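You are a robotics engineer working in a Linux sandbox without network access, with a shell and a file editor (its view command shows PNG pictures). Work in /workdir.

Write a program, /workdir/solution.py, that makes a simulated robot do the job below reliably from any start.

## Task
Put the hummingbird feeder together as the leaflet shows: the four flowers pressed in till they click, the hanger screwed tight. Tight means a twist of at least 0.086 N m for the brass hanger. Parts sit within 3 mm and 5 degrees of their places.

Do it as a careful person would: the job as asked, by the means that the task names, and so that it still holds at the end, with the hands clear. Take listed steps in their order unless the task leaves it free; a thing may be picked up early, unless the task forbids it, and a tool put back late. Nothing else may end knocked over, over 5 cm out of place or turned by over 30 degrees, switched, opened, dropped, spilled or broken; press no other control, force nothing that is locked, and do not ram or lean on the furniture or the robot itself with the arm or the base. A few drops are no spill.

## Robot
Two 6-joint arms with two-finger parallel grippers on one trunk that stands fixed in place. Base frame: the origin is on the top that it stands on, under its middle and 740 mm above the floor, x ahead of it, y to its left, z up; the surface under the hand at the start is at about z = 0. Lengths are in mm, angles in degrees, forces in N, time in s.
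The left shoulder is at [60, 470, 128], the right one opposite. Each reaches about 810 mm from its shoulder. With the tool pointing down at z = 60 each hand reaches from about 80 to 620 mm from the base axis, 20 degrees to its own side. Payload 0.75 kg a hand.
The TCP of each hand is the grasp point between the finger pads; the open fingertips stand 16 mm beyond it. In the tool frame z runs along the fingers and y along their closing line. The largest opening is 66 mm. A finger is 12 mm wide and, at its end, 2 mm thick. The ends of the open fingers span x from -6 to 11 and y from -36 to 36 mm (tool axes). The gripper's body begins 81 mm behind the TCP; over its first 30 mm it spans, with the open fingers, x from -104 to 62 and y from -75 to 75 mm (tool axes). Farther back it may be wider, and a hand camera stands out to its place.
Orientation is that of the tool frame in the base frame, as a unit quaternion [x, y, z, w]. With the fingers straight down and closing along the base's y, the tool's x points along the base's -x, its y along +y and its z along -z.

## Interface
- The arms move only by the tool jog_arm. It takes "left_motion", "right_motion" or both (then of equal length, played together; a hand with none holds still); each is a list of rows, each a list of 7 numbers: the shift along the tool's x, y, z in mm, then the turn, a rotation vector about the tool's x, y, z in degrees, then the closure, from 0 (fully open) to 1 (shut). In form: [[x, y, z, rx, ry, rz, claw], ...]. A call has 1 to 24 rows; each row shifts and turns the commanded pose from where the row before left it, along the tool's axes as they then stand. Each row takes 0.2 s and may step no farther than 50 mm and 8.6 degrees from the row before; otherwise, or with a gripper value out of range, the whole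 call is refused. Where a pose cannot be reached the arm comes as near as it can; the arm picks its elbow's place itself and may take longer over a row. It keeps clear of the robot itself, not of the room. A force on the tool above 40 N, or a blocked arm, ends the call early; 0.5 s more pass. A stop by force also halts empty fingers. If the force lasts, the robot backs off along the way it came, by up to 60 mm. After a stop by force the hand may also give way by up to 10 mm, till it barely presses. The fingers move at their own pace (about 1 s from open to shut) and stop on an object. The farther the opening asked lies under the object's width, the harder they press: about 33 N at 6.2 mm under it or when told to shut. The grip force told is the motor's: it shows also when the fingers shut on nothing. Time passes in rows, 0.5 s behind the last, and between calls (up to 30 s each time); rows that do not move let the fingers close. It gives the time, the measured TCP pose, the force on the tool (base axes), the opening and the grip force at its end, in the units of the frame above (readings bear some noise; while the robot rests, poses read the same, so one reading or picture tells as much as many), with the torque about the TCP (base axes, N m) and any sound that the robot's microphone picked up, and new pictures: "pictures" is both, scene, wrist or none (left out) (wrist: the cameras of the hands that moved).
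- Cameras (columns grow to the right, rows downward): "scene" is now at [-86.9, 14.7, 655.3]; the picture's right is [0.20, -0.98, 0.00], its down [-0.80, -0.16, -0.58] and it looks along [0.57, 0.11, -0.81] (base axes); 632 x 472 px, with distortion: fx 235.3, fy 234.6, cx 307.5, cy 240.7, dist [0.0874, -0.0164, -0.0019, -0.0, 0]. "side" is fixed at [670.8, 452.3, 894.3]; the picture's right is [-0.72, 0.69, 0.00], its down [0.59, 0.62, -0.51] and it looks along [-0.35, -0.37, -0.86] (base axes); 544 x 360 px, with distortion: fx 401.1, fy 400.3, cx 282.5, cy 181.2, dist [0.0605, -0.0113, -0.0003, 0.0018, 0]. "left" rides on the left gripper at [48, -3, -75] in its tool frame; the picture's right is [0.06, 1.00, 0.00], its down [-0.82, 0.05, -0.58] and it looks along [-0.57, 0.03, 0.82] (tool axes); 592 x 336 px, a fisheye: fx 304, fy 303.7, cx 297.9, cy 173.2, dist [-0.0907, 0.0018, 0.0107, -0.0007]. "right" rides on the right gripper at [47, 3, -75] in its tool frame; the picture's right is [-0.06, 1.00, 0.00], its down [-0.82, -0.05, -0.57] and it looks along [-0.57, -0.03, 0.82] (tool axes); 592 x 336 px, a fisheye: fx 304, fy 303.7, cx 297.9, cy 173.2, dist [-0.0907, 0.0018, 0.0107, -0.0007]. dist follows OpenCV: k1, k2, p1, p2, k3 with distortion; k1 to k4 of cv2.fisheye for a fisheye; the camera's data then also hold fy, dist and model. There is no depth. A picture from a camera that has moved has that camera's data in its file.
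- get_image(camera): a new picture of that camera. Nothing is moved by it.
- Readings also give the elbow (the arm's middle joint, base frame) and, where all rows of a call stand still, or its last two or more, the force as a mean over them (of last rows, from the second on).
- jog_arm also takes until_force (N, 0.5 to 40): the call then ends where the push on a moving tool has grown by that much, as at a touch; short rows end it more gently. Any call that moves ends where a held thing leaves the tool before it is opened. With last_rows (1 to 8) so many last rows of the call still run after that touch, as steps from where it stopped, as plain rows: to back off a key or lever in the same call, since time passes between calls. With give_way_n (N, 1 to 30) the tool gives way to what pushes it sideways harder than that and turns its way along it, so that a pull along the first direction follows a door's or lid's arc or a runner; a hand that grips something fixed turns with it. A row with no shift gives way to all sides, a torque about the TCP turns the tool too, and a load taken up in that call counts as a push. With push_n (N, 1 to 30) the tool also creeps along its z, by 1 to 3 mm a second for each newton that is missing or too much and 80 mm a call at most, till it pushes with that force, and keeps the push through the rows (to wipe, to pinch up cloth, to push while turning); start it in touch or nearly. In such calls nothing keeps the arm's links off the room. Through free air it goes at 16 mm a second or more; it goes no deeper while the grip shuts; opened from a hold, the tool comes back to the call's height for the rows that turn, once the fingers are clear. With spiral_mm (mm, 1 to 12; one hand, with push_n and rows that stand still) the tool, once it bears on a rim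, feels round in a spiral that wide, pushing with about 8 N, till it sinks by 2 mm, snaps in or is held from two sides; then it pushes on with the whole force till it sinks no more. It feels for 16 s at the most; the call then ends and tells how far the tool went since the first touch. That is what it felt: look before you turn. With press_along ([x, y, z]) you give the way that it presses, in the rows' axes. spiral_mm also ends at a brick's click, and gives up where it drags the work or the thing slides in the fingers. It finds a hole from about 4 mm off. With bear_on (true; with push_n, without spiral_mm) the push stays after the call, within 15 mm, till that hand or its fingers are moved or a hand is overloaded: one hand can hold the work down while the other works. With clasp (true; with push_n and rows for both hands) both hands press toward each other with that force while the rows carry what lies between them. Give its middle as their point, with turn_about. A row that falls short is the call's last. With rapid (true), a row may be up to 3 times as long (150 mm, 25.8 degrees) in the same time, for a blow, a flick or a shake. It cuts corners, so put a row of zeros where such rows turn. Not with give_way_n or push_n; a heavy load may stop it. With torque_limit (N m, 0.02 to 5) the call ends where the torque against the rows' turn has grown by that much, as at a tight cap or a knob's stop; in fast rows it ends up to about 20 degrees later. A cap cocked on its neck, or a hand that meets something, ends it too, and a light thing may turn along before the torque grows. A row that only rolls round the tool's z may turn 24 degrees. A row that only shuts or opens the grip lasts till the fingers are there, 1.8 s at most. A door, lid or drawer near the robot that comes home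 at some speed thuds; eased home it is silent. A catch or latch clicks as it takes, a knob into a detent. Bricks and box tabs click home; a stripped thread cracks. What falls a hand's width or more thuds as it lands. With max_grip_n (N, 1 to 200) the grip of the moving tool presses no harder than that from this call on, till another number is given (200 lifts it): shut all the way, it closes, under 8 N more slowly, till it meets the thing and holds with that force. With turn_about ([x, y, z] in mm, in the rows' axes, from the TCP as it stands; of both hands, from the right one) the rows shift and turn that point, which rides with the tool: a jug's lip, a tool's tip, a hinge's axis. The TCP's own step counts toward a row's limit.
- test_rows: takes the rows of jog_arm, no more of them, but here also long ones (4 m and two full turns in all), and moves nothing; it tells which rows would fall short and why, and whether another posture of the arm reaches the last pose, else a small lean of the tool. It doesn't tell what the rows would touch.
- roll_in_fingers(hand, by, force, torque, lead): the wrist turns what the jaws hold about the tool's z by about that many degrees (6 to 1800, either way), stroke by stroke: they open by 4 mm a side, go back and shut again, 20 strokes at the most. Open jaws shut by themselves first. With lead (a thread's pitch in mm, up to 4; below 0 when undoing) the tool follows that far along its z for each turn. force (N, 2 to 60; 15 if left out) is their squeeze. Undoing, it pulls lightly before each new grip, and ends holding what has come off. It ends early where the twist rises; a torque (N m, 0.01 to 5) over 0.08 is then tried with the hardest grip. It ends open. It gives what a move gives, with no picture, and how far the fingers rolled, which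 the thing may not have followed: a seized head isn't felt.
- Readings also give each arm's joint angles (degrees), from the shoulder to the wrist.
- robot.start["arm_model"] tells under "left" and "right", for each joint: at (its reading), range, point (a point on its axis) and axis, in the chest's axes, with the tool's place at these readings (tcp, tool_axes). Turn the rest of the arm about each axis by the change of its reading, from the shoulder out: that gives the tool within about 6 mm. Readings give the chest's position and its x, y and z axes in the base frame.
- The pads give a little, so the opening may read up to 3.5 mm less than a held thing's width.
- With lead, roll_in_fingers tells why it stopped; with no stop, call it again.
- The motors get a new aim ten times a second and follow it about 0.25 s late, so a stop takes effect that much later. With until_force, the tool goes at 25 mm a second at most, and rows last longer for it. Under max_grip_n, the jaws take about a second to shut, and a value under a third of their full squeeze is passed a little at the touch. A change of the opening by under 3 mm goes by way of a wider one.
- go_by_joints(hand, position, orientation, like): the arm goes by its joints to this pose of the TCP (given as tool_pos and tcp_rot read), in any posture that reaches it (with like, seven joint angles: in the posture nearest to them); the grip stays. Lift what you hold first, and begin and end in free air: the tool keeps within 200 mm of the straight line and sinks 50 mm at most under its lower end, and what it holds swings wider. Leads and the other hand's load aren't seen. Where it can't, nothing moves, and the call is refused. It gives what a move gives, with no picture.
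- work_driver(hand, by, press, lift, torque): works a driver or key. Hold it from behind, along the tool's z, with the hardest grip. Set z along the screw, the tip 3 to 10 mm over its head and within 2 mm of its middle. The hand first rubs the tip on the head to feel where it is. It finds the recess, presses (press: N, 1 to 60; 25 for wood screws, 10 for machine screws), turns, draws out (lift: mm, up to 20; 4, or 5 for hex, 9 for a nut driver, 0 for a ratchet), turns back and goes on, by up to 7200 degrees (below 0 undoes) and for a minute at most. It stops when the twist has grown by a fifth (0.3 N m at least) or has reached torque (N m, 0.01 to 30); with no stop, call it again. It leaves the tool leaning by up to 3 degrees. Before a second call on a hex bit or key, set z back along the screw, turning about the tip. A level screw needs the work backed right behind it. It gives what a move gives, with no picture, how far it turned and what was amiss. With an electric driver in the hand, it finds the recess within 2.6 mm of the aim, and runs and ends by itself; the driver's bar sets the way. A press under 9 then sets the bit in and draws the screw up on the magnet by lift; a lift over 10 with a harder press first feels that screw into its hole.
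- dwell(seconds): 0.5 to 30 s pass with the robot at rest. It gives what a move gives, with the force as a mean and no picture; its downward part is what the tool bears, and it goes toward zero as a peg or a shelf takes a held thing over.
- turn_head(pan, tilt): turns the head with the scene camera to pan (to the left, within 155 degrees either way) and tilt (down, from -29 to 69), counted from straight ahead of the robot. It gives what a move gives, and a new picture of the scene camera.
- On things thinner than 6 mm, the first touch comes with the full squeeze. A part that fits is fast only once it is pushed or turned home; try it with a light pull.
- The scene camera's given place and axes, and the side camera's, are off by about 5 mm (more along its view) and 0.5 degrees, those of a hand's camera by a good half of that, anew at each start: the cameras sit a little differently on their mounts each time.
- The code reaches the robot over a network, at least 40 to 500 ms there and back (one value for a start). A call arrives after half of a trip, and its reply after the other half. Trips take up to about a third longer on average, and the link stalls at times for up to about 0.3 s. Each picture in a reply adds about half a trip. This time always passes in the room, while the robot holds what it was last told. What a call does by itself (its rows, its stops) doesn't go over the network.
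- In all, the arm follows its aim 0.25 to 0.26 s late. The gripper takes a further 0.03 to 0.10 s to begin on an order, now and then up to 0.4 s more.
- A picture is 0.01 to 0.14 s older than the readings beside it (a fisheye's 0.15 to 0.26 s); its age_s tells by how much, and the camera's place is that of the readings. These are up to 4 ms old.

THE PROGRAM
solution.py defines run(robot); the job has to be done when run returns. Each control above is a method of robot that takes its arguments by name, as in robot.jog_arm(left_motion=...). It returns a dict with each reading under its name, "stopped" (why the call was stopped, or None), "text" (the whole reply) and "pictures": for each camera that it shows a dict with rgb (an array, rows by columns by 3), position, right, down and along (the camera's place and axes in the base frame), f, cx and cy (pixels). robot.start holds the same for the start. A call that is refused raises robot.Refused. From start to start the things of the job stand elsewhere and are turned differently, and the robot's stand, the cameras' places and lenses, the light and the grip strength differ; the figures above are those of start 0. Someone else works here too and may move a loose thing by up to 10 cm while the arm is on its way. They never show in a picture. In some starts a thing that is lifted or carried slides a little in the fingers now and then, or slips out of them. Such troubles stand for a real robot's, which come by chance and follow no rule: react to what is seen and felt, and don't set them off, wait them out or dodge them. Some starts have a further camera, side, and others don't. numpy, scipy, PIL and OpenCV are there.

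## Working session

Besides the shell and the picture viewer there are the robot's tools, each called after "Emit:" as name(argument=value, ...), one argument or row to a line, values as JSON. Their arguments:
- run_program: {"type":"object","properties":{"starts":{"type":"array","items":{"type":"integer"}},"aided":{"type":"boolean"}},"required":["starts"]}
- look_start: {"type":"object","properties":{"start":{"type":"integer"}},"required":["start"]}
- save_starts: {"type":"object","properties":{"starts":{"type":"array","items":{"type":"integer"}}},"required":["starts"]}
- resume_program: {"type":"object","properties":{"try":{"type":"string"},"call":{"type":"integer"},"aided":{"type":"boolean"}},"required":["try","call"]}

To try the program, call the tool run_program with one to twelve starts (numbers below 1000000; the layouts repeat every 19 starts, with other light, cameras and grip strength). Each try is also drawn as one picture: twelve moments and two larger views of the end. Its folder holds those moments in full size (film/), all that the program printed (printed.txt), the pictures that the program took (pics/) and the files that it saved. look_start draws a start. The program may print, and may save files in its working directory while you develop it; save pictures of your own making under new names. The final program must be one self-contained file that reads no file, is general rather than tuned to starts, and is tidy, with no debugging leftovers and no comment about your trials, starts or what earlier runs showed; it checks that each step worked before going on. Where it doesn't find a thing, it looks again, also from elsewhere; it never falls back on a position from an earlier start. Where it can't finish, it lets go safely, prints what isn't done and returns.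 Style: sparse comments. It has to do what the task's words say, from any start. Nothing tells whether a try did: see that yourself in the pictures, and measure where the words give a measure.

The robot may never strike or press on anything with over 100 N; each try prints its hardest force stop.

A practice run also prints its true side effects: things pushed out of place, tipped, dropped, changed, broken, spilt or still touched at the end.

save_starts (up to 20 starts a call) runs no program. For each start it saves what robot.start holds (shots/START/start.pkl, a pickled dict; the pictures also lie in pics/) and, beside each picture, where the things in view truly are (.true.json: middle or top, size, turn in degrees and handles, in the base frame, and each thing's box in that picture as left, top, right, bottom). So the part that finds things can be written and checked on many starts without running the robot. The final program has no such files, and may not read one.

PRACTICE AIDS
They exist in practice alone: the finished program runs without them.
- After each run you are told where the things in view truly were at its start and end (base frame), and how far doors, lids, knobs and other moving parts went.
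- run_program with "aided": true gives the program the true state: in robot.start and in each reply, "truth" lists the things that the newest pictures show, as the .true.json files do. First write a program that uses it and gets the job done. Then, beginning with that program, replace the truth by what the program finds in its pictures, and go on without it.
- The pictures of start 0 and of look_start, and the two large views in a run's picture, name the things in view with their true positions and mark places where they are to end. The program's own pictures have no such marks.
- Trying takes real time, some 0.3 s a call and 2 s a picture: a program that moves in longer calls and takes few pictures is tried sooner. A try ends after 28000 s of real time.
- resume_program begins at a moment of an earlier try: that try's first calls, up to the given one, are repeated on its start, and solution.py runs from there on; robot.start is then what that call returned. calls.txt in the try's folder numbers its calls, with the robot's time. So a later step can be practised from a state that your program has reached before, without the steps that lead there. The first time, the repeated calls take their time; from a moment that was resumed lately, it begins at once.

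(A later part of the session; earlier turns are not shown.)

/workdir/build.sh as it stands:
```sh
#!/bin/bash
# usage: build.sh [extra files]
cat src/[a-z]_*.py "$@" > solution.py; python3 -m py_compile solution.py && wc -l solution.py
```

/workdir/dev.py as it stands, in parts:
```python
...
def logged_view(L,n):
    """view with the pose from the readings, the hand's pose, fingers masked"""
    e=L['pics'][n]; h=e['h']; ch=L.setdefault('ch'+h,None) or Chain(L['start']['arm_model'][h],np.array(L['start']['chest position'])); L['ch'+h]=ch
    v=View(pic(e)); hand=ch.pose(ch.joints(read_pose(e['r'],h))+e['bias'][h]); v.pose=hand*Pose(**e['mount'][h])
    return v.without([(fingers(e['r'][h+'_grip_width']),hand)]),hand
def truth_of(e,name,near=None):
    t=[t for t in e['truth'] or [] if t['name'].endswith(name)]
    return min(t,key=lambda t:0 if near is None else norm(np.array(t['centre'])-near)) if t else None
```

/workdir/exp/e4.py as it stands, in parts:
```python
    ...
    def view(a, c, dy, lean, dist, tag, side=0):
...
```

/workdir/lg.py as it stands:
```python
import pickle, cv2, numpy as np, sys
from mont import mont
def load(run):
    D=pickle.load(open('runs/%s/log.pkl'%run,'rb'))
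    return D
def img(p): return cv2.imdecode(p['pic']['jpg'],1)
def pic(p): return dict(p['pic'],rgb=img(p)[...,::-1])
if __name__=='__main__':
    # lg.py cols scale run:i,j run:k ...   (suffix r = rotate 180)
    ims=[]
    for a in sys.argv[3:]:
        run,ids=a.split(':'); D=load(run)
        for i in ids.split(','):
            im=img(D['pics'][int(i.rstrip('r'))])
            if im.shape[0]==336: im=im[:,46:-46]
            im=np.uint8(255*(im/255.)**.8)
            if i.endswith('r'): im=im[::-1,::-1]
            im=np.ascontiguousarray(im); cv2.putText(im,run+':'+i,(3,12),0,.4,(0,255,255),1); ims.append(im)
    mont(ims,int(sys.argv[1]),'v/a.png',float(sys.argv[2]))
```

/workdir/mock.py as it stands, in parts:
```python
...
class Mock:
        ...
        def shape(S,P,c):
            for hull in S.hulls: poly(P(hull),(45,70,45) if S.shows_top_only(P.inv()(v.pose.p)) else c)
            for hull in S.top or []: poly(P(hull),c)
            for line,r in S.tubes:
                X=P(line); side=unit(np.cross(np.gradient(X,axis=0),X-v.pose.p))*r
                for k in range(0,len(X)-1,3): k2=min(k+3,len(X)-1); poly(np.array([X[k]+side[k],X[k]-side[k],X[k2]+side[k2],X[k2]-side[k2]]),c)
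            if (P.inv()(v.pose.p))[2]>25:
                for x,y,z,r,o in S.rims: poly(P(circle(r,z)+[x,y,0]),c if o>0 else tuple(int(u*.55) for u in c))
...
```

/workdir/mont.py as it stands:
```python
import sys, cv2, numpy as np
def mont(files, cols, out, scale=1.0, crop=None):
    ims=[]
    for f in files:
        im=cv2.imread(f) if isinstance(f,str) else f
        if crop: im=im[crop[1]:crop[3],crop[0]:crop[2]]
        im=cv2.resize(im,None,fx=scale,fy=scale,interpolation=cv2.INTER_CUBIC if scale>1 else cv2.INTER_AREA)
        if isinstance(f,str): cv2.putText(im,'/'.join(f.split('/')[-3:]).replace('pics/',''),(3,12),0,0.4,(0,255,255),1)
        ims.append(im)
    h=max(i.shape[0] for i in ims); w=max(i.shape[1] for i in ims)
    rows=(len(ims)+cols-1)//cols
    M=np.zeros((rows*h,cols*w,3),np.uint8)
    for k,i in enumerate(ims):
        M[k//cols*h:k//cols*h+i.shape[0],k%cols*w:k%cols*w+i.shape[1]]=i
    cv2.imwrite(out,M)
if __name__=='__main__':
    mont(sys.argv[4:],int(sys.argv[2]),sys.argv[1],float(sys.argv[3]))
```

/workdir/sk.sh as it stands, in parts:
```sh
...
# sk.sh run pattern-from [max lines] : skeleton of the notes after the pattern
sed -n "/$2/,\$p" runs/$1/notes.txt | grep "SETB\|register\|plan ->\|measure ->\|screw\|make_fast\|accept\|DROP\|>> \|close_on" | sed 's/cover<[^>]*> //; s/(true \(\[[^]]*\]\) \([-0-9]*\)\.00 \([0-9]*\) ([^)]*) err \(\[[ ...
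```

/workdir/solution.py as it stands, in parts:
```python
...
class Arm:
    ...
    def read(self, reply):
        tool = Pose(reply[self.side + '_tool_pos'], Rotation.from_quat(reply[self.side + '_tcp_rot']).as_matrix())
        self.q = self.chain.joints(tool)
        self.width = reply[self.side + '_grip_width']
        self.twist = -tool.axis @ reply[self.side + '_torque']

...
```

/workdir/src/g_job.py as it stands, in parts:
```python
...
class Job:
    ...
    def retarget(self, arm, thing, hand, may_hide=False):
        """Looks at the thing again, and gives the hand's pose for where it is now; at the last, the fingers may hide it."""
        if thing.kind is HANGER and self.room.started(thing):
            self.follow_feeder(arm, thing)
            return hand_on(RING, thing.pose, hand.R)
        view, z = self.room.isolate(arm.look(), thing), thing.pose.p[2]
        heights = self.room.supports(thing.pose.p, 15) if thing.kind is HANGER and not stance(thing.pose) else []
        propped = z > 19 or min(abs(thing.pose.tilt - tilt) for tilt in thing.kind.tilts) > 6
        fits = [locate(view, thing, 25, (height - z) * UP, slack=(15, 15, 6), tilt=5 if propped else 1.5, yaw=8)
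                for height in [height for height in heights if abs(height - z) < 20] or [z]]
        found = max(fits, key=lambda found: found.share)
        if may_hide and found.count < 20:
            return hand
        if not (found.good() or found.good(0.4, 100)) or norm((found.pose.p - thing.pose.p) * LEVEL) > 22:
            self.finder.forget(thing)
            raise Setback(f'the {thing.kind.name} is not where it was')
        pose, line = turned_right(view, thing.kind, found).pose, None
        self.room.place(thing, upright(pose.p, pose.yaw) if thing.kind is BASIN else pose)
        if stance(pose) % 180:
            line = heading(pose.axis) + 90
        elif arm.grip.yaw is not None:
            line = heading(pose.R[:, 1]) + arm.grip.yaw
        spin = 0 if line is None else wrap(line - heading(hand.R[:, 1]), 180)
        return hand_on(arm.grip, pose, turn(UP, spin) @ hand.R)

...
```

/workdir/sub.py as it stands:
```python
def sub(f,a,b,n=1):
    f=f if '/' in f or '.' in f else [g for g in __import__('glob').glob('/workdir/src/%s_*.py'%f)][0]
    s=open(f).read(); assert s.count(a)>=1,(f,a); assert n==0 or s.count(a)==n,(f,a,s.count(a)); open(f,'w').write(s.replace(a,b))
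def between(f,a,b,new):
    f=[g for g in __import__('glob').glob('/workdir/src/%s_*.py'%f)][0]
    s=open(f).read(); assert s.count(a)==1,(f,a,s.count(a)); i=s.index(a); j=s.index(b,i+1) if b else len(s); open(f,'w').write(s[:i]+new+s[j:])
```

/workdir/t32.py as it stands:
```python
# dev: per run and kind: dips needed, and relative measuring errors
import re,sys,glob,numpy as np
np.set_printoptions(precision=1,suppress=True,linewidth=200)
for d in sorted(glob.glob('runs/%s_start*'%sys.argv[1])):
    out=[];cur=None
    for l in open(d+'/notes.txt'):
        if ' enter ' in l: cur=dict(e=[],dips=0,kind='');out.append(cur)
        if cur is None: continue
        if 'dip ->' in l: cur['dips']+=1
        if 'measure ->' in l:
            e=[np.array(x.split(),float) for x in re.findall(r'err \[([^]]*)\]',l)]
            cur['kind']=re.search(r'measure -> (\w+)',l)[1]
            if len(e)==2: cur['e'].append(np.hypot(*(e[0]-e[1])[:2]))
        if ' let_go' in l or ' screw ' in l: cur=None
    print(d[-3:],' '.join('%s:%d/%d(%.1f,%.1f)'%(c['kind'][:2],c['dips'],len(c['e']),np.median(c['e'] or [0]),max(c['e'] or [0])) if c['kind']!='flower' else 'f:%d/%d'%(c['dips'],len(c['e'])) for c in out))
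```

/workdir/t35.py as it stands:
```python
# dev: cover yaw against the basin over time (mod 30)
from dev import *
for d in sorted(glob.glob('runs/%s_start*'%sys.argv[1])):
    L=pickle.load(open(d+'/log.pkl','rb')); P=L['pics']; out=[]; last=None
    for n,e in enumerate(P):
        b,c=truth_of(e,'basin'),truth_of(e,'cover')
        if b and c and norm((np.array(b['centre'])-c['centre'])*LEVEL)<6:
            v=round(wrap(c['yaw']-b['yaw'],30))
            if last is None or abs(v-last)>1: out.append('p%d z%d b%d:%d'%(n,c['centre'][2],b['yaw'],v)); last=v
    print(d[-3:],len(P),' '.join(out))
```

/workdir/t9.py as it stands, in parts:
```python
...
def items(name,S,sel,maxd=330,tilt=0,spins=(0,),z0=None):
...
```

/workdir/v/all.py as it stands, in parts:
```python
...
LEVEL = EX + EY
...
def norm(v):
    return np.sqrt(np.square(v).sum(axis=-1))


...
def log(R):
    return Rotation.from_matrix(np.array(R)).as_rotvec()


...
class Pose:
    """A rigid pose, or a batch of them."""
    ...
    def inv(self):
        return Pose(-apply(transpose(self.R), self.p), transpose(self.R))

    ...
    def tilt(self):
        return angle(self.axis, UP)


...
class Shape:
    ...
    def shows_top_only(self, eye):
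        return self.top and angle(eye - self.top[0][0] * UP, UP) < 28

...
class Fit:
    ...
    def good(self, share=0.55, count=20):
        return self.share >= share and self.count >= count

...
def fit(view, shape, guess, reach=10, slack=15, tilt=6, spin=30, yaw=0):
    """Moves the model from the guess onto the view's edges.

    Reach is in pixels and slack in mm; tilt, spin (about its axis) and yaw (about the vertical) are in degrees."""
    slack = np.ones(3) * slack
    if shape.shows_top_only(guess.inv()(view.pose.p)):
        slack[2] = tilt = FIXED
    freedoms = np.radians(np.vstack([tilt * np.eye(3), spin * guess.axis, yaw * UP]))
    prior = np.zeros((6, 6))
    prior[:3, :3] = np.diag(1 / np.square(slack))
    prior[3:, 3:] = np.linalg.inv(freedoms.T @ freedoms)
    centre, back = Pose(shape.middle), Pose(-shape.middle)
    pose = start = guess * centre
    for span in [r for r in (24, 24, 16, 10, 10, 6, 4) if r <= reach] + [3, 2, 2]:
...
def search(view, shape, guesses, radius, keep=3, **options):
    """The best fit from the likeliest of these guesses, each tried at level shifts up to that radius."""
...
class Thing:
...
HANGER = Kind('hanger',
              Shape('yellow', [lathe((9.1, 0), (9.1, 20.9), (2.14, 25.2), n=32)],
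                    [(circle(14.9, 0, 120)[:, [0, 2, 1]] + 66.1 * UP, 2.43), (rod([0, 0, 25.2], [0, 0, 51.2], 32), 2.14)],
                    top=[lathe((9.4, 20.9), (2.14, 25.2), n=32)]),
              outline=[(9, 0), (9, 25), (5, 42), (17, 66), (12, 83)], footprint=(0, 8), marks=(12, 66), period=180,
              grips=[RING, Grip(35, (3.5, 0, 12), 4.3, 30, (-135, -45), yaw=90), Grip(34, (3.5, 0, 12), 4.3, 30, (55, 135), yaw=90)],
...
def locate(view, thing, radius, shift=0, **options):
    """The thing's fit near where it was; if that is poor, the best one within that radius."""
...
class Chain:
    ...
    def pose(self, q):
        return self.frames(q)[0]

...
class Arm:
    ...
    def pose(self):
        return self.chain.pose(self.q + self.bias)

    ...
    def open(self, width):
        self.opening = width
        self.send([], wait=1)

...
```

```bash
cd /workdir; python3 show.py runs/017_start206 123 124 125 130 134 138; cp v/s.png v/s1.png; python3 show.py runs/017_start203 111 112 113 116 117 118; python3 -c "
import cv2,numpy as np
a=cv2.imread('v/s1.png');b=cv2.imread('v/s.png');cv2.imwrite('v/s.png',np.vstack([a,b]))"; sed -n '/advance hanger/,$p' runs/017_start206/notes.txt | grep "locate.*hanger\|reach_for\|SETB\|register\|close_on" | head -36 | sed 's/(true \(\[[^]]*\]\) \([-0-9]*\)\.00 \([0-9]*\) ([^)]*) err \(\[[^]]*\]\))/T\1 y\2 t\3 E\4/; s/  */ /g' | cut -c1-150
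```

```text
[281 375s p115] reach_for right hanger<239.5 -237.6 14.1 y-56 t96.2> grip35 <213.3 -255.1 22.4 y-146 t178.8>
[283 379s p116] locate -> p116 hanger fit<239.6 -235.8 13.2 y-57 t95.3> 0.99/162
[285 381s p117] locate -> p117 hanger fit<239.6 -235.4 12.7 y-56 t95.8> 0.98/202
[287 382s p118] locate -> p118 hanger fit<239.5 -235.8 11.6 y-57 t96.0> 0.98/245
[287 382s p118] close_on right hanger<239.5 -235.8 11.6 y-57 t96.0>
[301 403s p122] register -> hanger<231.2 -241.5 14.6 y-90 t96.4> T[ 189. -241. 7.] y90 t96 E[ 2. -0.4 3.1]
[301 403s p122] reach_for right hanger<231.2 -241.5 14.6 y-90 t96.4> grip35 <190.2 -241.4 21.5 y180 t133.6>
[303 410s p123] locate -> p123 hanger fit<225.1 -239.7 13.9 y-90 t95.5> 0.80/138
[305 412s p124] locate -> p124 hanger fit<224.7 -238.8 13.9 y-90 t95.5> 0.58/118
[307 414s p125] locate -> p125 hanger fit<224.4 -239.1 13.9 y-91 t95.5> 0.42/88
[307 414s p125] SETBACK the hanger is not where it was
[313 425s p127] register -> hanger<231.3 -241.2 14.5 y-90 t96.1> T[ 189. -241. 7.] y90 t96 E[ 2. -0.3 3.3]
[313 425s p127] reach_for right hanger<231.3 -241.2 14.5 y-90 t96.1> grip35 <190.3 -241.3 21.7 y-180 t133.9>
[315 432s p128] locate -> p128 hanger fit<225.5 -239.3 13.9 y-90 t95.6> 0.80/132
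[317 434s p129] locate -> p129 hanger fit<225.4 -239.2 13.9 y-90 t95.6> 0.63/129
[319 436s p130] locate -> p130 hanger fit<224.9 -238.9 13.9 y-91 t95.6> 0.43/93
[319 436s p130] SETBACK the hanger is not where it was
[325 446s p132] register -> hanger<231.1 -241.1 15.1 y-90 t96.3> T[ 189. -241. 7.] y90 t96 E[ 1.8 -0.1 3.7]
[325 446s p132] reach_for right hanger<231.1 -241.1 15.1 y-90 t96.3> grip35 <189.1 -241.1 21.6 y180 t128.7>
[327 454s p133] locate -> p133 hanger fit<222.6 -239.6 15.1 y-90 t96.3> 0.58/94
[329 456s p134] locate -> p134 hanger fit<222.3 -239.2 15.1 y-90 t96.3> 0.34/67
[329 456s p134] SETBACK the hanger is not where it was
[335 469s p136] register -> hanger<231.7 -237.9 11.2 y-88 t94.6> T[ 189. -241. 7.] y90 t96 E[2.3 1.8 1. ]
[335 469s p136] reach_for right hanger<231.7 -237.9 11.2 y-88 t94.6> grip34 <187.4 -239.3 15.5 y2 t140.4>
[337 476s p137] locate -> p137 hanger fit<228.7 -238.9 13.7 y-89 t95.8> 1.00/169
[339 478s p138] locate -> p138 hanger fit<229.6 -238.7 13.0 y-90 t96.0> 0.99/219
[341 480s p139] locate -> p139 hanger fit<229.9 -238.9 12.5 y-90 t96.3> 0.97/257
[342 481s p139] close_on right hanger<229.9 -238.9 12.5 y-90 t96.3>
[357 511s p143] register -> hanger<194.1 -242.2 3.0 y34 t0.1> T[ 191. -241. 42.] y-145 t0 E[ 3.2 -1.2 1.5]
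[357 511s p143] reach_for right hanger<194.1 -242.2 3.0 y34 t0.1> grip66 <194.3 -242.2 65.0 y34 t180.0>
[359 516s p144] locate -> p144 hanger fit<191.7 -240.1 0.0 y34 t0.1> 0.95/52
[361 518s p145] locate -> p145 hanger fit<191.9 -240.2 0.0 y35 t0.1> 0.95/75
[363 519s p146] locate -> p146 hanger fit<192.1 -240.0 0.0 y35 t0.1> 0.89/86
[363 519s p146] close_on right hanger<192.1 -240.0 0.0 y35 t0.1>
[370 532s p149] locate -> p149 hanger fit<238.1 -7.1 105.0 y-90 t0.4> 0.78/51
[373 534s p151] locate -> p151 hanger fit<235.7 -5.5 78.2 y-89 t0.3> 0.80/52
```

View /workdir/v/s.png

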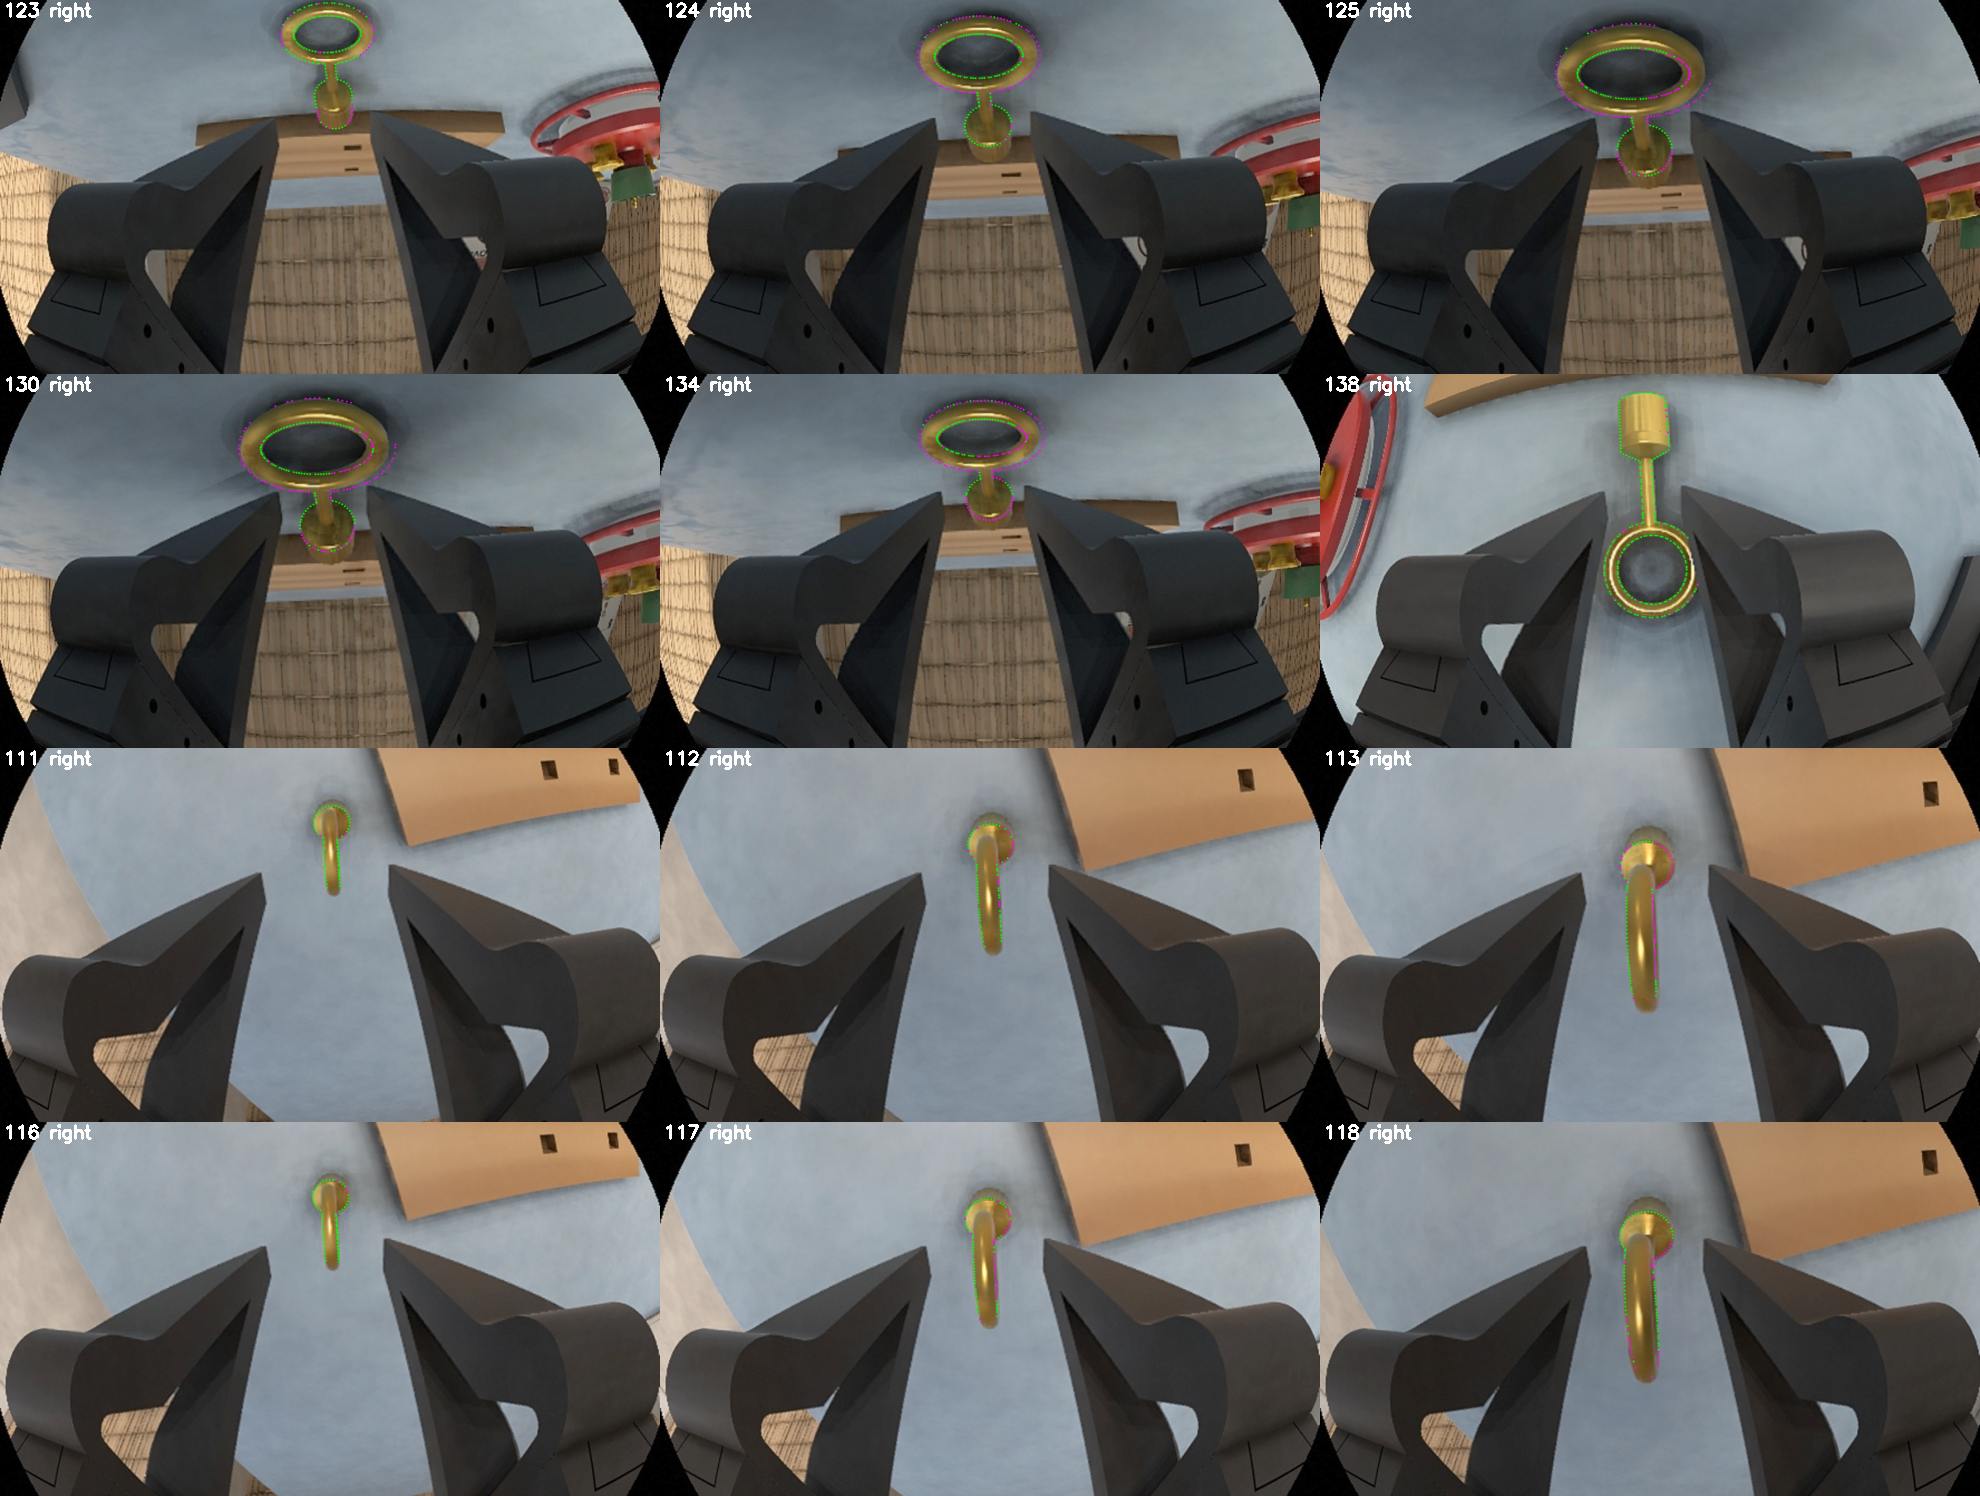

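```bash
cd /workdir; cat > t36.py <<'EOF'
# shares of the looks on the way to a grasp
import glob,re,sys,collections
S=collections.defaultdict(list)
for f in sorted(sum([glob.glob('runs/%s_*/notes.txt'%b) for b in sys.argv[1:]],[])):
    on=None
    for l in open(f):
        m=re.search(r'reach_for \w+ (\w+)<[^>]* t([\d.]+)> (grip\d+)',l)
        if m: on=(m[1],'up' if float(m[2])<10 else 'other',m[3]); seq={}
        elif on and ('close_on' in l or 'SETBACK' in l or 'press' in l): S[on].append((f[5:17],list(seq.values()))); on=None
        elif on:
            m=re.search(r'locate -> (p\d+) \w+ fit<[^>]*> ([\d.]+)/(\d+)',l)
            if m: seq[m[1]]=max(seq.get(m[1],(0,0)),(float(m[2]),int(m[3])))
for k,v in S.items():
    print(k,len(v))
    for f,s in v:
        if s and 0<min(x[0] for x in s)<.72: print('    ',f,s)
EOF
python3 t36.py 015 016 017
```

```text
('basin', 'up', 'grip63') 58
     016_start125 [(0.9, 235), (0.87, 197), (0.69, 156)]
     016_start133 [(0.84, 246), (0.82, 204), (0.67, 166)]
     016_start136 [(0.94, 267), (0.78, 224), (0.7, 160)]
     016_start136 [(0.94, 265), (0.78, 221), (0.63, 144)]
('cover', 'up', 'grip22') 38
     016_start120 [(0.96, 221), (0.71, 186), (0.85, 241)]
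     016_start126 [(0.06, 13)]
('flower', 'other', 'grip12') 15
     016_start133 [(0.5, 23)]
('flower', 'other', 'grip22') 42
     016_start131 [(0.59, 44), (0.66, 65), (0.92, 106)]
('flower', 'up', 'grip22') 143
('cup', 'up', 'grip15') 45
('hanger', 'up', 'grip66') 56
     015_start108 [(0.88, 51), (0.74, 58), (0.63, 61)]
     016_start120 [(0.57, 38), (0.52, 42)]
     016_start120 [(0.55, 38), (0.54, 45)]
     016_start122 [(0.45, 19)]
     016_start131 [(0.17, 11)]
     016_start131 [(0.71, 37), (0.65, 56), (0.68, 79)]
     016_start131 [(0.56, 22), (0.61, 34), (0.6, 44)]
     016_start133 [(0.56, 36), (0.74, 80), (0.62, 66)]
     016_start136 [(0.66, 41), (0.52, 44)]
     016_start136 [(0.57, 34), (0.58, 49), (0.73, 77)]
     017_start203 [(1.0, 75), (0.81, 67), (0.49, 53)]
     017_start203 [(0.99, 73), (0.67, 56), (0.65, 70)]
('hanger', 'other', 'grip35') 16
     015_start111 [(0.83, 134), (0.84, 169), (0.7, 168)]
     015_start137 [(0.82, 141), (0.63, 129), (0.69, 145)]
     016_start119 [(0.83, 145), (0.68, 144), (0.68, 141)]
     016_start121 [(0.91, 154), (0.8, 172), (0.68, 171)]
     016_start122 [(0.9, 136), (0.9, 185), (0.7, 153)]
     016_start136 [(0.86, 116), (0.81, 154), (0.66, 137)]
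     017_start206 [(0.8, 138), (0.58, 118), (0.42, 88)]
     017_start206 [(0.8, 132), (0.63, 129), (0.43, 93)]
     017_start206 [(0.58, 94), (0.34, 67)]
('hanger', 'other', 'grip34') 4
('cover', 'other', 'grip22') 6
     016_start119 [(0.92, 223), (0.73, 201), (0.69, 207)]
('cup', 'other', 'grip15') 22
('flower', 'up', 'grip23') 5
```

```bash
cd /workdir; cat > e1.py <<'EOF'
from sub import *
sub('b',"if shape.shows_top_only(guess.inv()(view.pose.p)):","if guess.tilt < 45 and shape.shows_top_only(guess.inv()(view.pose.p)):")
sub('g',"""        if may_hide and found.count < 20:
            return hand
        if not (found.good() or found.good(0.4, 100)) or norm((found.pose.p - thing.pose.p) * LEVEL) > 22:
""","""        if not (found.good(0.5) or found.good(0.4, 100)) or norm((found.pose.p - thing.pose.p) * LEVEL) > 22:
            if may_hide:
                return hand
""")
EOF
python3 e1.py; cat > t37.py <<'EOF'
from dev import *
for d,ns in (('017_start206',[123,124,125,128,129,130,133,134]),):
    L=pickle.load(open('runs/%s/log.pkl'%d,'rb'))
    for n in ns:
        e=L['pics'][n]; v,hand=logged_view(L,n); name,P,V,sh,c=e['fits'][0]; t=Thing(HANGER,Pose(**P))
        if n in (123,128,133): last=Pose(**L['pics'][n-1]['fits'][-1][1])
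        t.pose=last
        f=locate(v,t,25,slack=(15,15,6),tilt=1.5,yaw=8); last=f.pose; T=truth_of(e,'hanger')
        print(n,'%.2f/%d -> %.2f/%d'%(sh,c,f.share,f.count),Pose(**P)(HANGER.shape.middle)-T['centre'],f.pose(HANGER.shape.middle)-T['centre'],f.pose.tilt.round(1))
EOF
python3 t37.py; sed -n '/advance flower/,$p' runs/017_start204/notes.txt | grep -B22 -A22 "not clicked" | grep "measure ->\|dip\|press\|SETB\|line ->\|check_hold" | sed 's/cover<[^>]*> //; s/(true \(\[[^]]*\]\) \([-0-9]*\)\.00 \([0-9]*\) ([^)]*) err \(\[[^]]*\]\))/T\1 y\2 t\3 E\4/; s/(true.*//; s/  */ /g' | cut -c1-190
```

```text
123 0.80/138 -> 0.78/135 [-4.25  1.42  3.08] [-4.35  1.48  3.13] 95.6
124 0.58/118 -> 0.82/164 [-4.6   2.19  3.07] [-1.13  2.03  1.25] 96.5
125 0.42/88 -> 0.82/191 [-4.89  2.62  3.07] [-0.59  2.01  0.97] 96.5
128 0.80/132 -> 0.81/133 [-3.82  1.74  2.95] [-3.3   1.71  2.59] 95.8
129 0.63/129 -> 0.85/171 [-3.92  1.96  2.95] [-1.41  1.79  1.64] 96.4
130 0.43/93 -> 0.78/183 [-4.42  2.68  2.94] [-0.51  2.26  0.89] 96.4
133 0.58/94 -> 0.87/137 [-6.63  1.58  3.72] [-3.48  1.4   1.64] 96.2
134 0.34/67 -> 0.86/161 [-6.93  2.21  3.71] [-1.04  1.79  0.74] 96.7
[121 182s p49] check_hold -> p48 flower fit<165.3 59.0 38.4 y88 t1.6> 0.83/67 in hand <9.1 -1.9 24.3 y166 t155.1> w 25.70
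[121 182s p49] measure -> flower<165.3 59.1 36.3 y88 t1.8> rel <-1.6 -47.1 16.7 y162 t1.8> T[166. 60. 48.] y-110 t2 E[-0.6 -0.6 0.6] 
[125 188s p49] dip -> right 10.54 [-0.8 -1. -8. ] F [ 0. -1.5 0.8]
[127 188s p51] check_hold -> p50 flower fit<163.1 58.3 30.3 y87 t1.8> 0.75/61 in hand <9.2 -1.8 24.1 y166 t155.2> w 25.70
[127 188s p51] measure -> flower<163.5 58.9 27.5 y87 t2.0> rel <-1.8 -48.8 7.9 y162 t2.0> T[164. 60. 40.] y-110 t2 E[-0.2 -0.6 -0.1] 
[128 190s p51] line -> right <163.9 55.4 50.5 y-107 t155.4> err [ 1.2 -0.4 2.7 0.1 0. -0.1] F [-0.7 -8.4 1.3]
[129 191s p51] press -> right 9 <164.3 53.5 53.0 y-107 t155.6> F [1. 3.9 5.6] 
[130 192s p51] press -> right 12 <163.6 52.3 53.2 y-107 t156.0> F [0.9 6.9 8.3] 
[131 194s p51] press -> right 15 <163.3 49.6 53.1 y-107 t156.6> F [ 0.3 3. 11.3] 
[132 195s p51] press -> right 18 <162.7 47.6 52.9 y-106 t157.2> F [ 1.9 9. 14.3] 
[133 197s p51] press -> right 2 <163.0 47.3 53.1 y-106 t157.2> F [0.5 6.4 2.3] 
[135 200s p51] line -> right <159.4 30.4 95.5 y-106 t157.0> err [ 0.6 -1.2 -0. 0.2 -0. -0. ] F [ 1.3 8.1 -1.6]
[135 200s p51] SETBACK the flower has not clicked
[141 218s p53] line -> right <171.8 49.0 91.8 y177 t180.0> err [ 2.4 -0.3 0.2 -0.1 0.2 -0.1] F [ 1.5 10. -0.5]
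[143 219s p54] line -> right <172.3 48.2 68.7 y177 t180.0> err [ 2.4 0.2 0.8 -0.2 0. -0.2] F [0.4 1.2 2.3]
[144 221s p54] press -> right 9 <173.8 47.6 66.0 y177 t179.6> F [1.4 5.2 4.6] snap
[146 224s p54] line -> right <174.0 47.6 110.9 y177 t179.6> err [-0.1 -1.2 -0.8 -0.1 0.1 0.2] F [ 0.1 0.2 -3.1]
```

```bash
cd /workdir; grep -A6 "accept" runs/017_start191/notes.txt | grep "locate\|measure ->" | sed -n 16,21p | sed 's/(true \(\[[^]]*\]\) \([-0-9]*\)\.00 \([0-9]*\) ([^)]*) err \(\[[^]]*\]\))/T\1 y\2 t\3 E\4/g; s/  */ /g' | cut -c1-260; python3 t32.py 017 | tail -25; python3 t34.py 017 | tail -20; python3 t35.py 017
```

```text
[218 322s p90] locate -> p89 cover fit<212.9 19.9 19.9 y-2 t0.7> 0.89/386
[218 322s p90] locate -> p89 flower fit<211.6 -28.8 26.5 y105 t1.0> 0.99/83
[218 322s p90] locate -> p90 cover fit<212.4 20.6 19.2 y-2 t0.0> 0.89/299
[218 322s p90] locate -> p90 flower fit<211.0 -27.3 22.6 y106 t0.4> 0.00/0
[218 322s p90] measure -> flower<211.2 -28.5 25.8 y105 t1.3> cover<212.9 20.1 19.6 y-1 t0.0> rel <-0.4 -48.7 6.2 y107 t1.3> T[205. -27. 35.] y-165 t0 E[ 5.8 -0.7 3.1] T[207. 21. 34.] y178 t0 E[ 5.9 -0.9 -0. ]
[264 385s p111] locate -> p110 cover fit<209.7 13.9 20.2 y0 t0.8> 0.97/465
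191 co:1/3(0.6,0.7) f:1/6 f:1/4 f:1/6 f:2/7 cu:1/3(0.7,1.1) ha:1/5(1.5,1.8)
192 co:1/5(0.3,0.6) f:1/3 f:1/5 f:1/4 f:1/4 cu:1/3(1.3,1.5) ha:2/7(0.9,1.6)
193 co:1/4(0.7,0.9) f:2/8 f:1/3 f:1/3 f:1/3 cu:3/10(0.8,1.1) ha:2/6(1.2,2.4)
194 co:1/3(0.2,0.5) f:1/3 f:1/3 f:1/3 f:1/3 cu:1/3(0.9,1.3) ha:1/3(1.3,2.0)
196 co:1/4(1.3,1.7) f:1/5 f:2/7 f:1/5 f:1/4 cu:1/4(1.6,2.0) ha:1/3(1.1,1.3)
198 co:1/3(0.5,0.9) f:1/5 f:1/4 f:1/3 f:1/4 cu:1/4(0.5,1.0) ha:1/5(0.3,1.3)
200 co:1/5(1.5,2.4) f:1/4 f:1/4 f:1/4 f:1/4 cu:1/4(0.7,1.1) ha:1/4(0.5,0.6)
201 co:1/6(0.9,2.1) f:1/3 f:1/7 f:1/4 f:1/6 cu:1/3(0.6,0.8) ha:1/4(0.7,1.2)
203 co:1/3(0.4,0.8) f:1/3 f:1/4 f:1/3 f:1/3 cu:1/3(1.6,1.8) ha:1/4(0.7,1.4)
204 co:1/3(0.5,0.6) f:1/4 f:1/3 f:1/4 f:1/4 cu:1/3(1.2,1.5) ha:1/3(0.6,1.2)
206 co:1/4(0.9,1.3) f:1/3 f:1/3 f:1/4 f:1/6 cu:1/3(1.0,1.0) ha:1/3(0.7,0.7)
207 co:1/3(0.6,0.7) f:1/3 f:1/3 f:1/3 f:1/4 cu:1/3(1.5,1.6) ha:1/3(1.4,1.6)
191 p71 flower [ 499. -217.   12.]->[ 526. -261.   11.]; p108 slide flower 1.1mm 5deg (true tilt 4)
192 p59 cover [217.  28.  34.]->[218.   9.  34.]; p59 flower [230. -19.  35.]->[231. -37.  35.]
193 p80 cover [250. -96.  34.]->[223. -31.  34.]; p80 flower [285. -63.  35.]->[247.  10.  35.]; p80 flower [285. -63.  35.]->[198. -73.  35.]; p83 flower [ 176. -215.   12.]->[ 160. -282.   10.]; p137 cover [223. -37.  34.]->[231. -35.  34.]; p137 flower [181. -13.  35.]->[190. -11.  35.]; p137 flower [181. -13.  35.]->[273. -60.  35.]; p137 flower [181. -13.  35.]->[256.   6.  35.]; p137 flower [181. -13.  35.]->[207. -77.  35.]
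194 p21 slide basin 5.4mm 0deg (true tilt 0)
196 
198 
200 p58 flower [491. -27.  12.]->[ 470. -108.   11.]; p64 slide flower 1.5mm 9deg (true tilt 0); p66 slide flower 1.3mm 8deg (true tilt 5)
201 p61 cover [165.  66.  34.]->[223.  -1.  34.]; p61 flower [199.  32.  35.]->[257. -35.  35.]
203 
204 p38 flower [ 522. -113.   12.]->[ 501. -201.   11.]; p52 cover [212.  71.  34.]->[216.  64.  34.]; p75 slide flower 3.1mm 1deg (true tilt 2); p120 slide hanger 3.1mm 0deg (true tilt 2)
206 p121 hanger [ 204. -259.    7.]->[ 189. -241.    7.]; p141 slide hanger 3.3mm 2deg (true tilt 2)
207 p72 flower [ 429. -167.   12.]->[456. -93.  12.]; p93 cover [259.  -7.  34.]->[257.   2.  34.]; p93 flower [259.  41.  35.]->[256. -46.  35.]; p93 flower [259.  41.  35.]->[258.  50.  35.]; p93 flower [259.  41.  35.]->[305.   1.  35.]
191 151 p27 z99 b-61:2 p29 z86 b-61:0
192 157 p28 z102 b-45:0 p97 z34 b-45:-3
193 165 p30 z84 b74:1 p72 z34 b74:-1
194 130 p28 z98 b-62:0
196 144 p27 z97 b105:0 p33 z79 b105:2
198 137 p28 z98 b-105:2 p30 z89 b-105:0 p66 z34 b-105:2 p94 z34 b-104:0
200 164 p30 z92 b45:0 p38 z34 b44:-2
201 154 p28 z98 b45:0
203 139 p28 z100 b0:-1 p45 z34 b-1:1
204 135 p27 z99 b-75:-1 p31 z76 b-75:1
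206 165 p32 z98 b136:-3 p34 z87 b136:0
207 143 p29 z96 b-180:0 p104 z34 b180:-2
```

```bash
cd /workdir; ./build.sh; cat > t38.py <<'EOF'
import ast,re,collections
s=open('solution.py').read(); t=ast.parse(s)
loads=collections.Counter(n.id for n in ast.walk(t) if isinstance(n,ast.Name) and isinstance(n.ctx,ast.Load))+collections.Counter(n.attr for n in ast.walk(t) if isinstance(n,ast.Attribute) and isinstance(n.ctx,ast.Load))
for n in ast.walk(t):
    if isinstance(n,(ast.FunctionDef,ast.ClassDef)) and not loads[n.name] and not n.name.startswith('__'): print('unused def',n.name)
    if isinstance(n,ast.Attribute) and isinstance(n.ctx,ast.Store) and not loads[n.attr]: print('unused attr',n.attr,n.lineno)
    if isinstance(n,ast.AnnAssign) and not loads[n.target.id]: print('unused field',n.target.id)
    if isinstance(n,ast.FunctionDef):
        used={m.id for m in ast.walk(n) if isinstance(m,ast.Name) and isinstance(m.ctx,ast.Load)}
        for name in [a.arg for a in n.args.args]+[m.id for m in ast.walk(n) if isinstance(m,ast.Name) and isinstance(m.ctx,ast.Store)]:
            if name not in used and name not in('_','self'): print('unused local',n.name,name)
for n in t.body:
    if isinstance(n,ast.Assign):
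        for m in ast.walk(n.targets[0]):
            if isinstance(m,ast.Name) and not loads[m.id]: print('unused const',m.id)
print(collections.Counter(len(l)//10*10 for l in s.split('\n') if len(l)>110))
for i,l in enumerate(s.split('\n')):
    if len(l)>130: print(i+1,len(l),l.strip())
EOF
python3 t38.py
```

```text
1772 solution.py
Counter({110: 53, 120: 26, 130: 7, 140: 1, 160: 1})
525 133 grips=[RING, Grip(35, (3.5, 0, 12), 4.3, 30, (-135, -45), yaw=90), Grip(34, (3.5, 0, 12), 4.3, 30, (55, 135), yaw=90)],
600 133 # By joint, in degrees: how far friction lets it trail its aim without load, how far it sags at full stretch, how far it may misread.
674 132 load = sum(mass * np.cross(axes, place - np.array(points))[:, 2] * (np.arange(6) < joints) for place, mass, joints in links)
1055 141 gaps = [gap(-np.inf, 0), gap(self.from_tall(points - LEANING * z[..., None] * EX) - 8, 290), gap(self.from_board(points), BOARD_TOP)]
1090 131 tops = chain.joints(chain.within_reach(ends.shifted(excess(height, ends.p[:, 2:]) * UP)), np.array([start[5], end[5]]))
1095 163 if chain.allows(tops[1] - arm.bias, 1.5) and chain.allows(tops[0] - arm.bias, 1.5) and (np.minimum(across, legs + 3) > np.minimum(given - 2, 0)).all():
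1193 135 spots = [spot for spot in room.leads(rest, self.missing(kinds)[-1]) if angle(spot - view.pose.p, point - view.pose.p) < 26]
1351 132 """The poses of a part and of the feeder's base, from (view's number, view, part, fit), with each view's own error taken out."""
1586 136 self.set_down(arm, *self.planner.plan(arm.held, spots or [kind.resting(arm.pose.p * LEVEL, 0, 0)], self.present_hold(arm))[2:4])
```

```bash
cd /workdir; awk 'length>120 {print FILENAME":"FNR": "$0}' src/*.py | sed 's/src\///'
```

```text
b_vision.py:231:         """Its covariance about the part's middle; distance and tilt suffer most from edges that are seen a little off."""
c_parts.py:62:                    tubes=[(PERCH, 2.4)] + [(rod([76, 0, 13], [88, 0, 13], 8) @ turn(UP, 60 * k), 3.03) for k in range(6)]),
c_parts.py:78:            Shape('green', [lathe((20, 0), (23.8, 22))], rims=[(0, 0, 22, 20.5, -1), (0, 0, 22, 7.5, 1), (0, 0, 22, 3.45, -1)]),
c_parts.py:84:                     [(circle(14.9, 0, 120)[:, [0, 2, 1]] + 66.1 * UP, 2.43), (rod([0, 0, 25.2], [0, 0, 51.2], 32), 2.14)],
c_parts.py:87:               grips=[RING, Grip(35, (3.5, 0, 12), 4.3, 30, (-135, -45), yaw=90), Grip(34, (3.5, 0, 12), 4.3, 30, (55, 135), yaw=90)],
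c_parts.py:147:             found = search(view, kind.shape, guesses_toward(view, kind, point, tilt, support, leaning), 30 if big else 12,
c_parts.py:152:                 rests = room.touches(found.pose, balls(kind.shape.points, 12)) and found.pose(kind.shape.points)[:, 2].min() > -8
d_arm.py:5: # By joint, in degrees: how far friction lets it trail its aim without load, how far it sags at full stretch, how far it may misread.
d_arm.py:78:         links = ((points[1] + points[2]) / 2, 0.8, 2), ((points[2] + points[3]) / 2, 0.9, 4), ((points[3] + pose.p) / 2, 0.9, 6)
d_arm.py:79:         load = sum(mass * np.cross(axes, place - np.array(points))[:, 2] * (np.arange(6) < joints) for place, mass, joints in links)
d_arm.py:90:         lift = angle(wrist, UP) - np.degrees(np.arccos(np.clip((a * a + d * d - b * b) / (2 * a * d), -1, 1))) - self.bend
d_arm.py:240:         self.take(self.robot.go_by_joints(hand=self.side, position=self.home.p.tolist(), like=np.insert(aim, 2, 0).tolist(),
d_arm.py:278:             self.sights.append((arm, view.q, arm.mount * view.pose.inv() * found.pose * middle, middle, weight, thing.place))
e_room.py:30:         self.fixtures = [(0, 0, 45, 900)] + [(*arm.chain.shoulder[:2], *size) for arm in arms for size in ((105, 30), (65, 175))]
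e_room.py:54:         return [Pose(point * LEVEL + kind.seat * UP) for point in points if all(norm((point - p) * LEVEL) > 20 for p in taken)]
e_room.py:98:         found = max(fit(view, BOARD, self.board, **options), search(view, BOARD, [self.board], 20, **options), key=Fit.merit)
e_room.py:134:         return view.without([(other.kind.shape, other.pose) for other in others if colour in ('red', other.kind.shape.colour)])
e_room.py:140:         return view.without([(shape, pose) for shape, pose in pieces if shape and shape.colour == colour != 'red'], margin)
e_room.py:150:         gaps = [gap(-np.inf, 0), gap(self.from_tall(points - LEANING * z[..., None] * EX) - 8, 290), gap(self.from_board(points), BOARD_TOP)]
e_room.py:156:                 gaps.append(np.min([gap(np.hypot(x - cx, y - cy) - r, cz + r * slant) for r, cx, cy, cz in discs], axis=0))
e_room.py:185:             tops = chain.joints(chain.within_reach(ends.shifted(excess(height, ends.p[:, 2:]) * UP)), np.array([start[5], end[5]]))
e_room.py:186:             poses = chain.pose(np.vstack([np.linspace(*tops, 16), np.linspace(start, tops[0], 4), np.linspace(end, tops[1], 4)]))
e_room.py:189:             cost = height + pressure(across[:1], floor) + pressure(across[1:], 28) + 10 * pressure(legs, np.minimum(given, 15))
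e_room.py:190:             if chain.allows(tops[1] - arm.bias, 1.5) and chain.allows(tops[0] - arm.bias, 1.5) and (np.minimum(across, legs + 3) > np.minimum(given - 2, 0)).all():
e_room.py:249:             if not (any(arm.held is thing for arm in room.arms) or room.started(thing) or self.still_there(view, thing)):
e_room.py:288:             spots = [spot for spot in room.leads(rest, self.missing(kinds)[-1]) if angle(spot - view.pose.p, point - view.pose.p) < 26]
f_plan.py:79:         """The cheapest (arm, hold), given their costs at the start; then the next pose, its hand, and whether it is a seat."""
f_plan.py:90:             direct, put, take = onward, *(np.reshape([stage[k] for stage in stages], (-1, *start.shape)) for k in (1, 3))
g_job.py:10:     """The poses of a part and of the feeder's base, from (view's number, view, part, fit), with each view's own error taken out."""
g_job.py:25:     return [Pose(centre + step[:3], exp(step[3:])) * part.pose.shifted(-centre) for part, step in zip((thing, base), steps)]
g_job.py:109:         parts = sorted((thing for thing in room.loose if thing.kind is kind), key=lambda t: norm(t.pose.p - between_arms))
g_job.py:138:         """Looks at the thing again, and gives the hand's pose for where it is now; at the last, the fingers may hide it."""
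g_job.py:245:         self.set_down(arm, *self.planner.plan(arm.held, spots or [kind.resting(arm.pose.p * LEVEL, 0, 0)], self.present_hold(arm))[2:4])
g_job.py:366:         """Goes on with a part that is already in the feeder: screws the hanger, or pushes a flower with the fingertips."""
```

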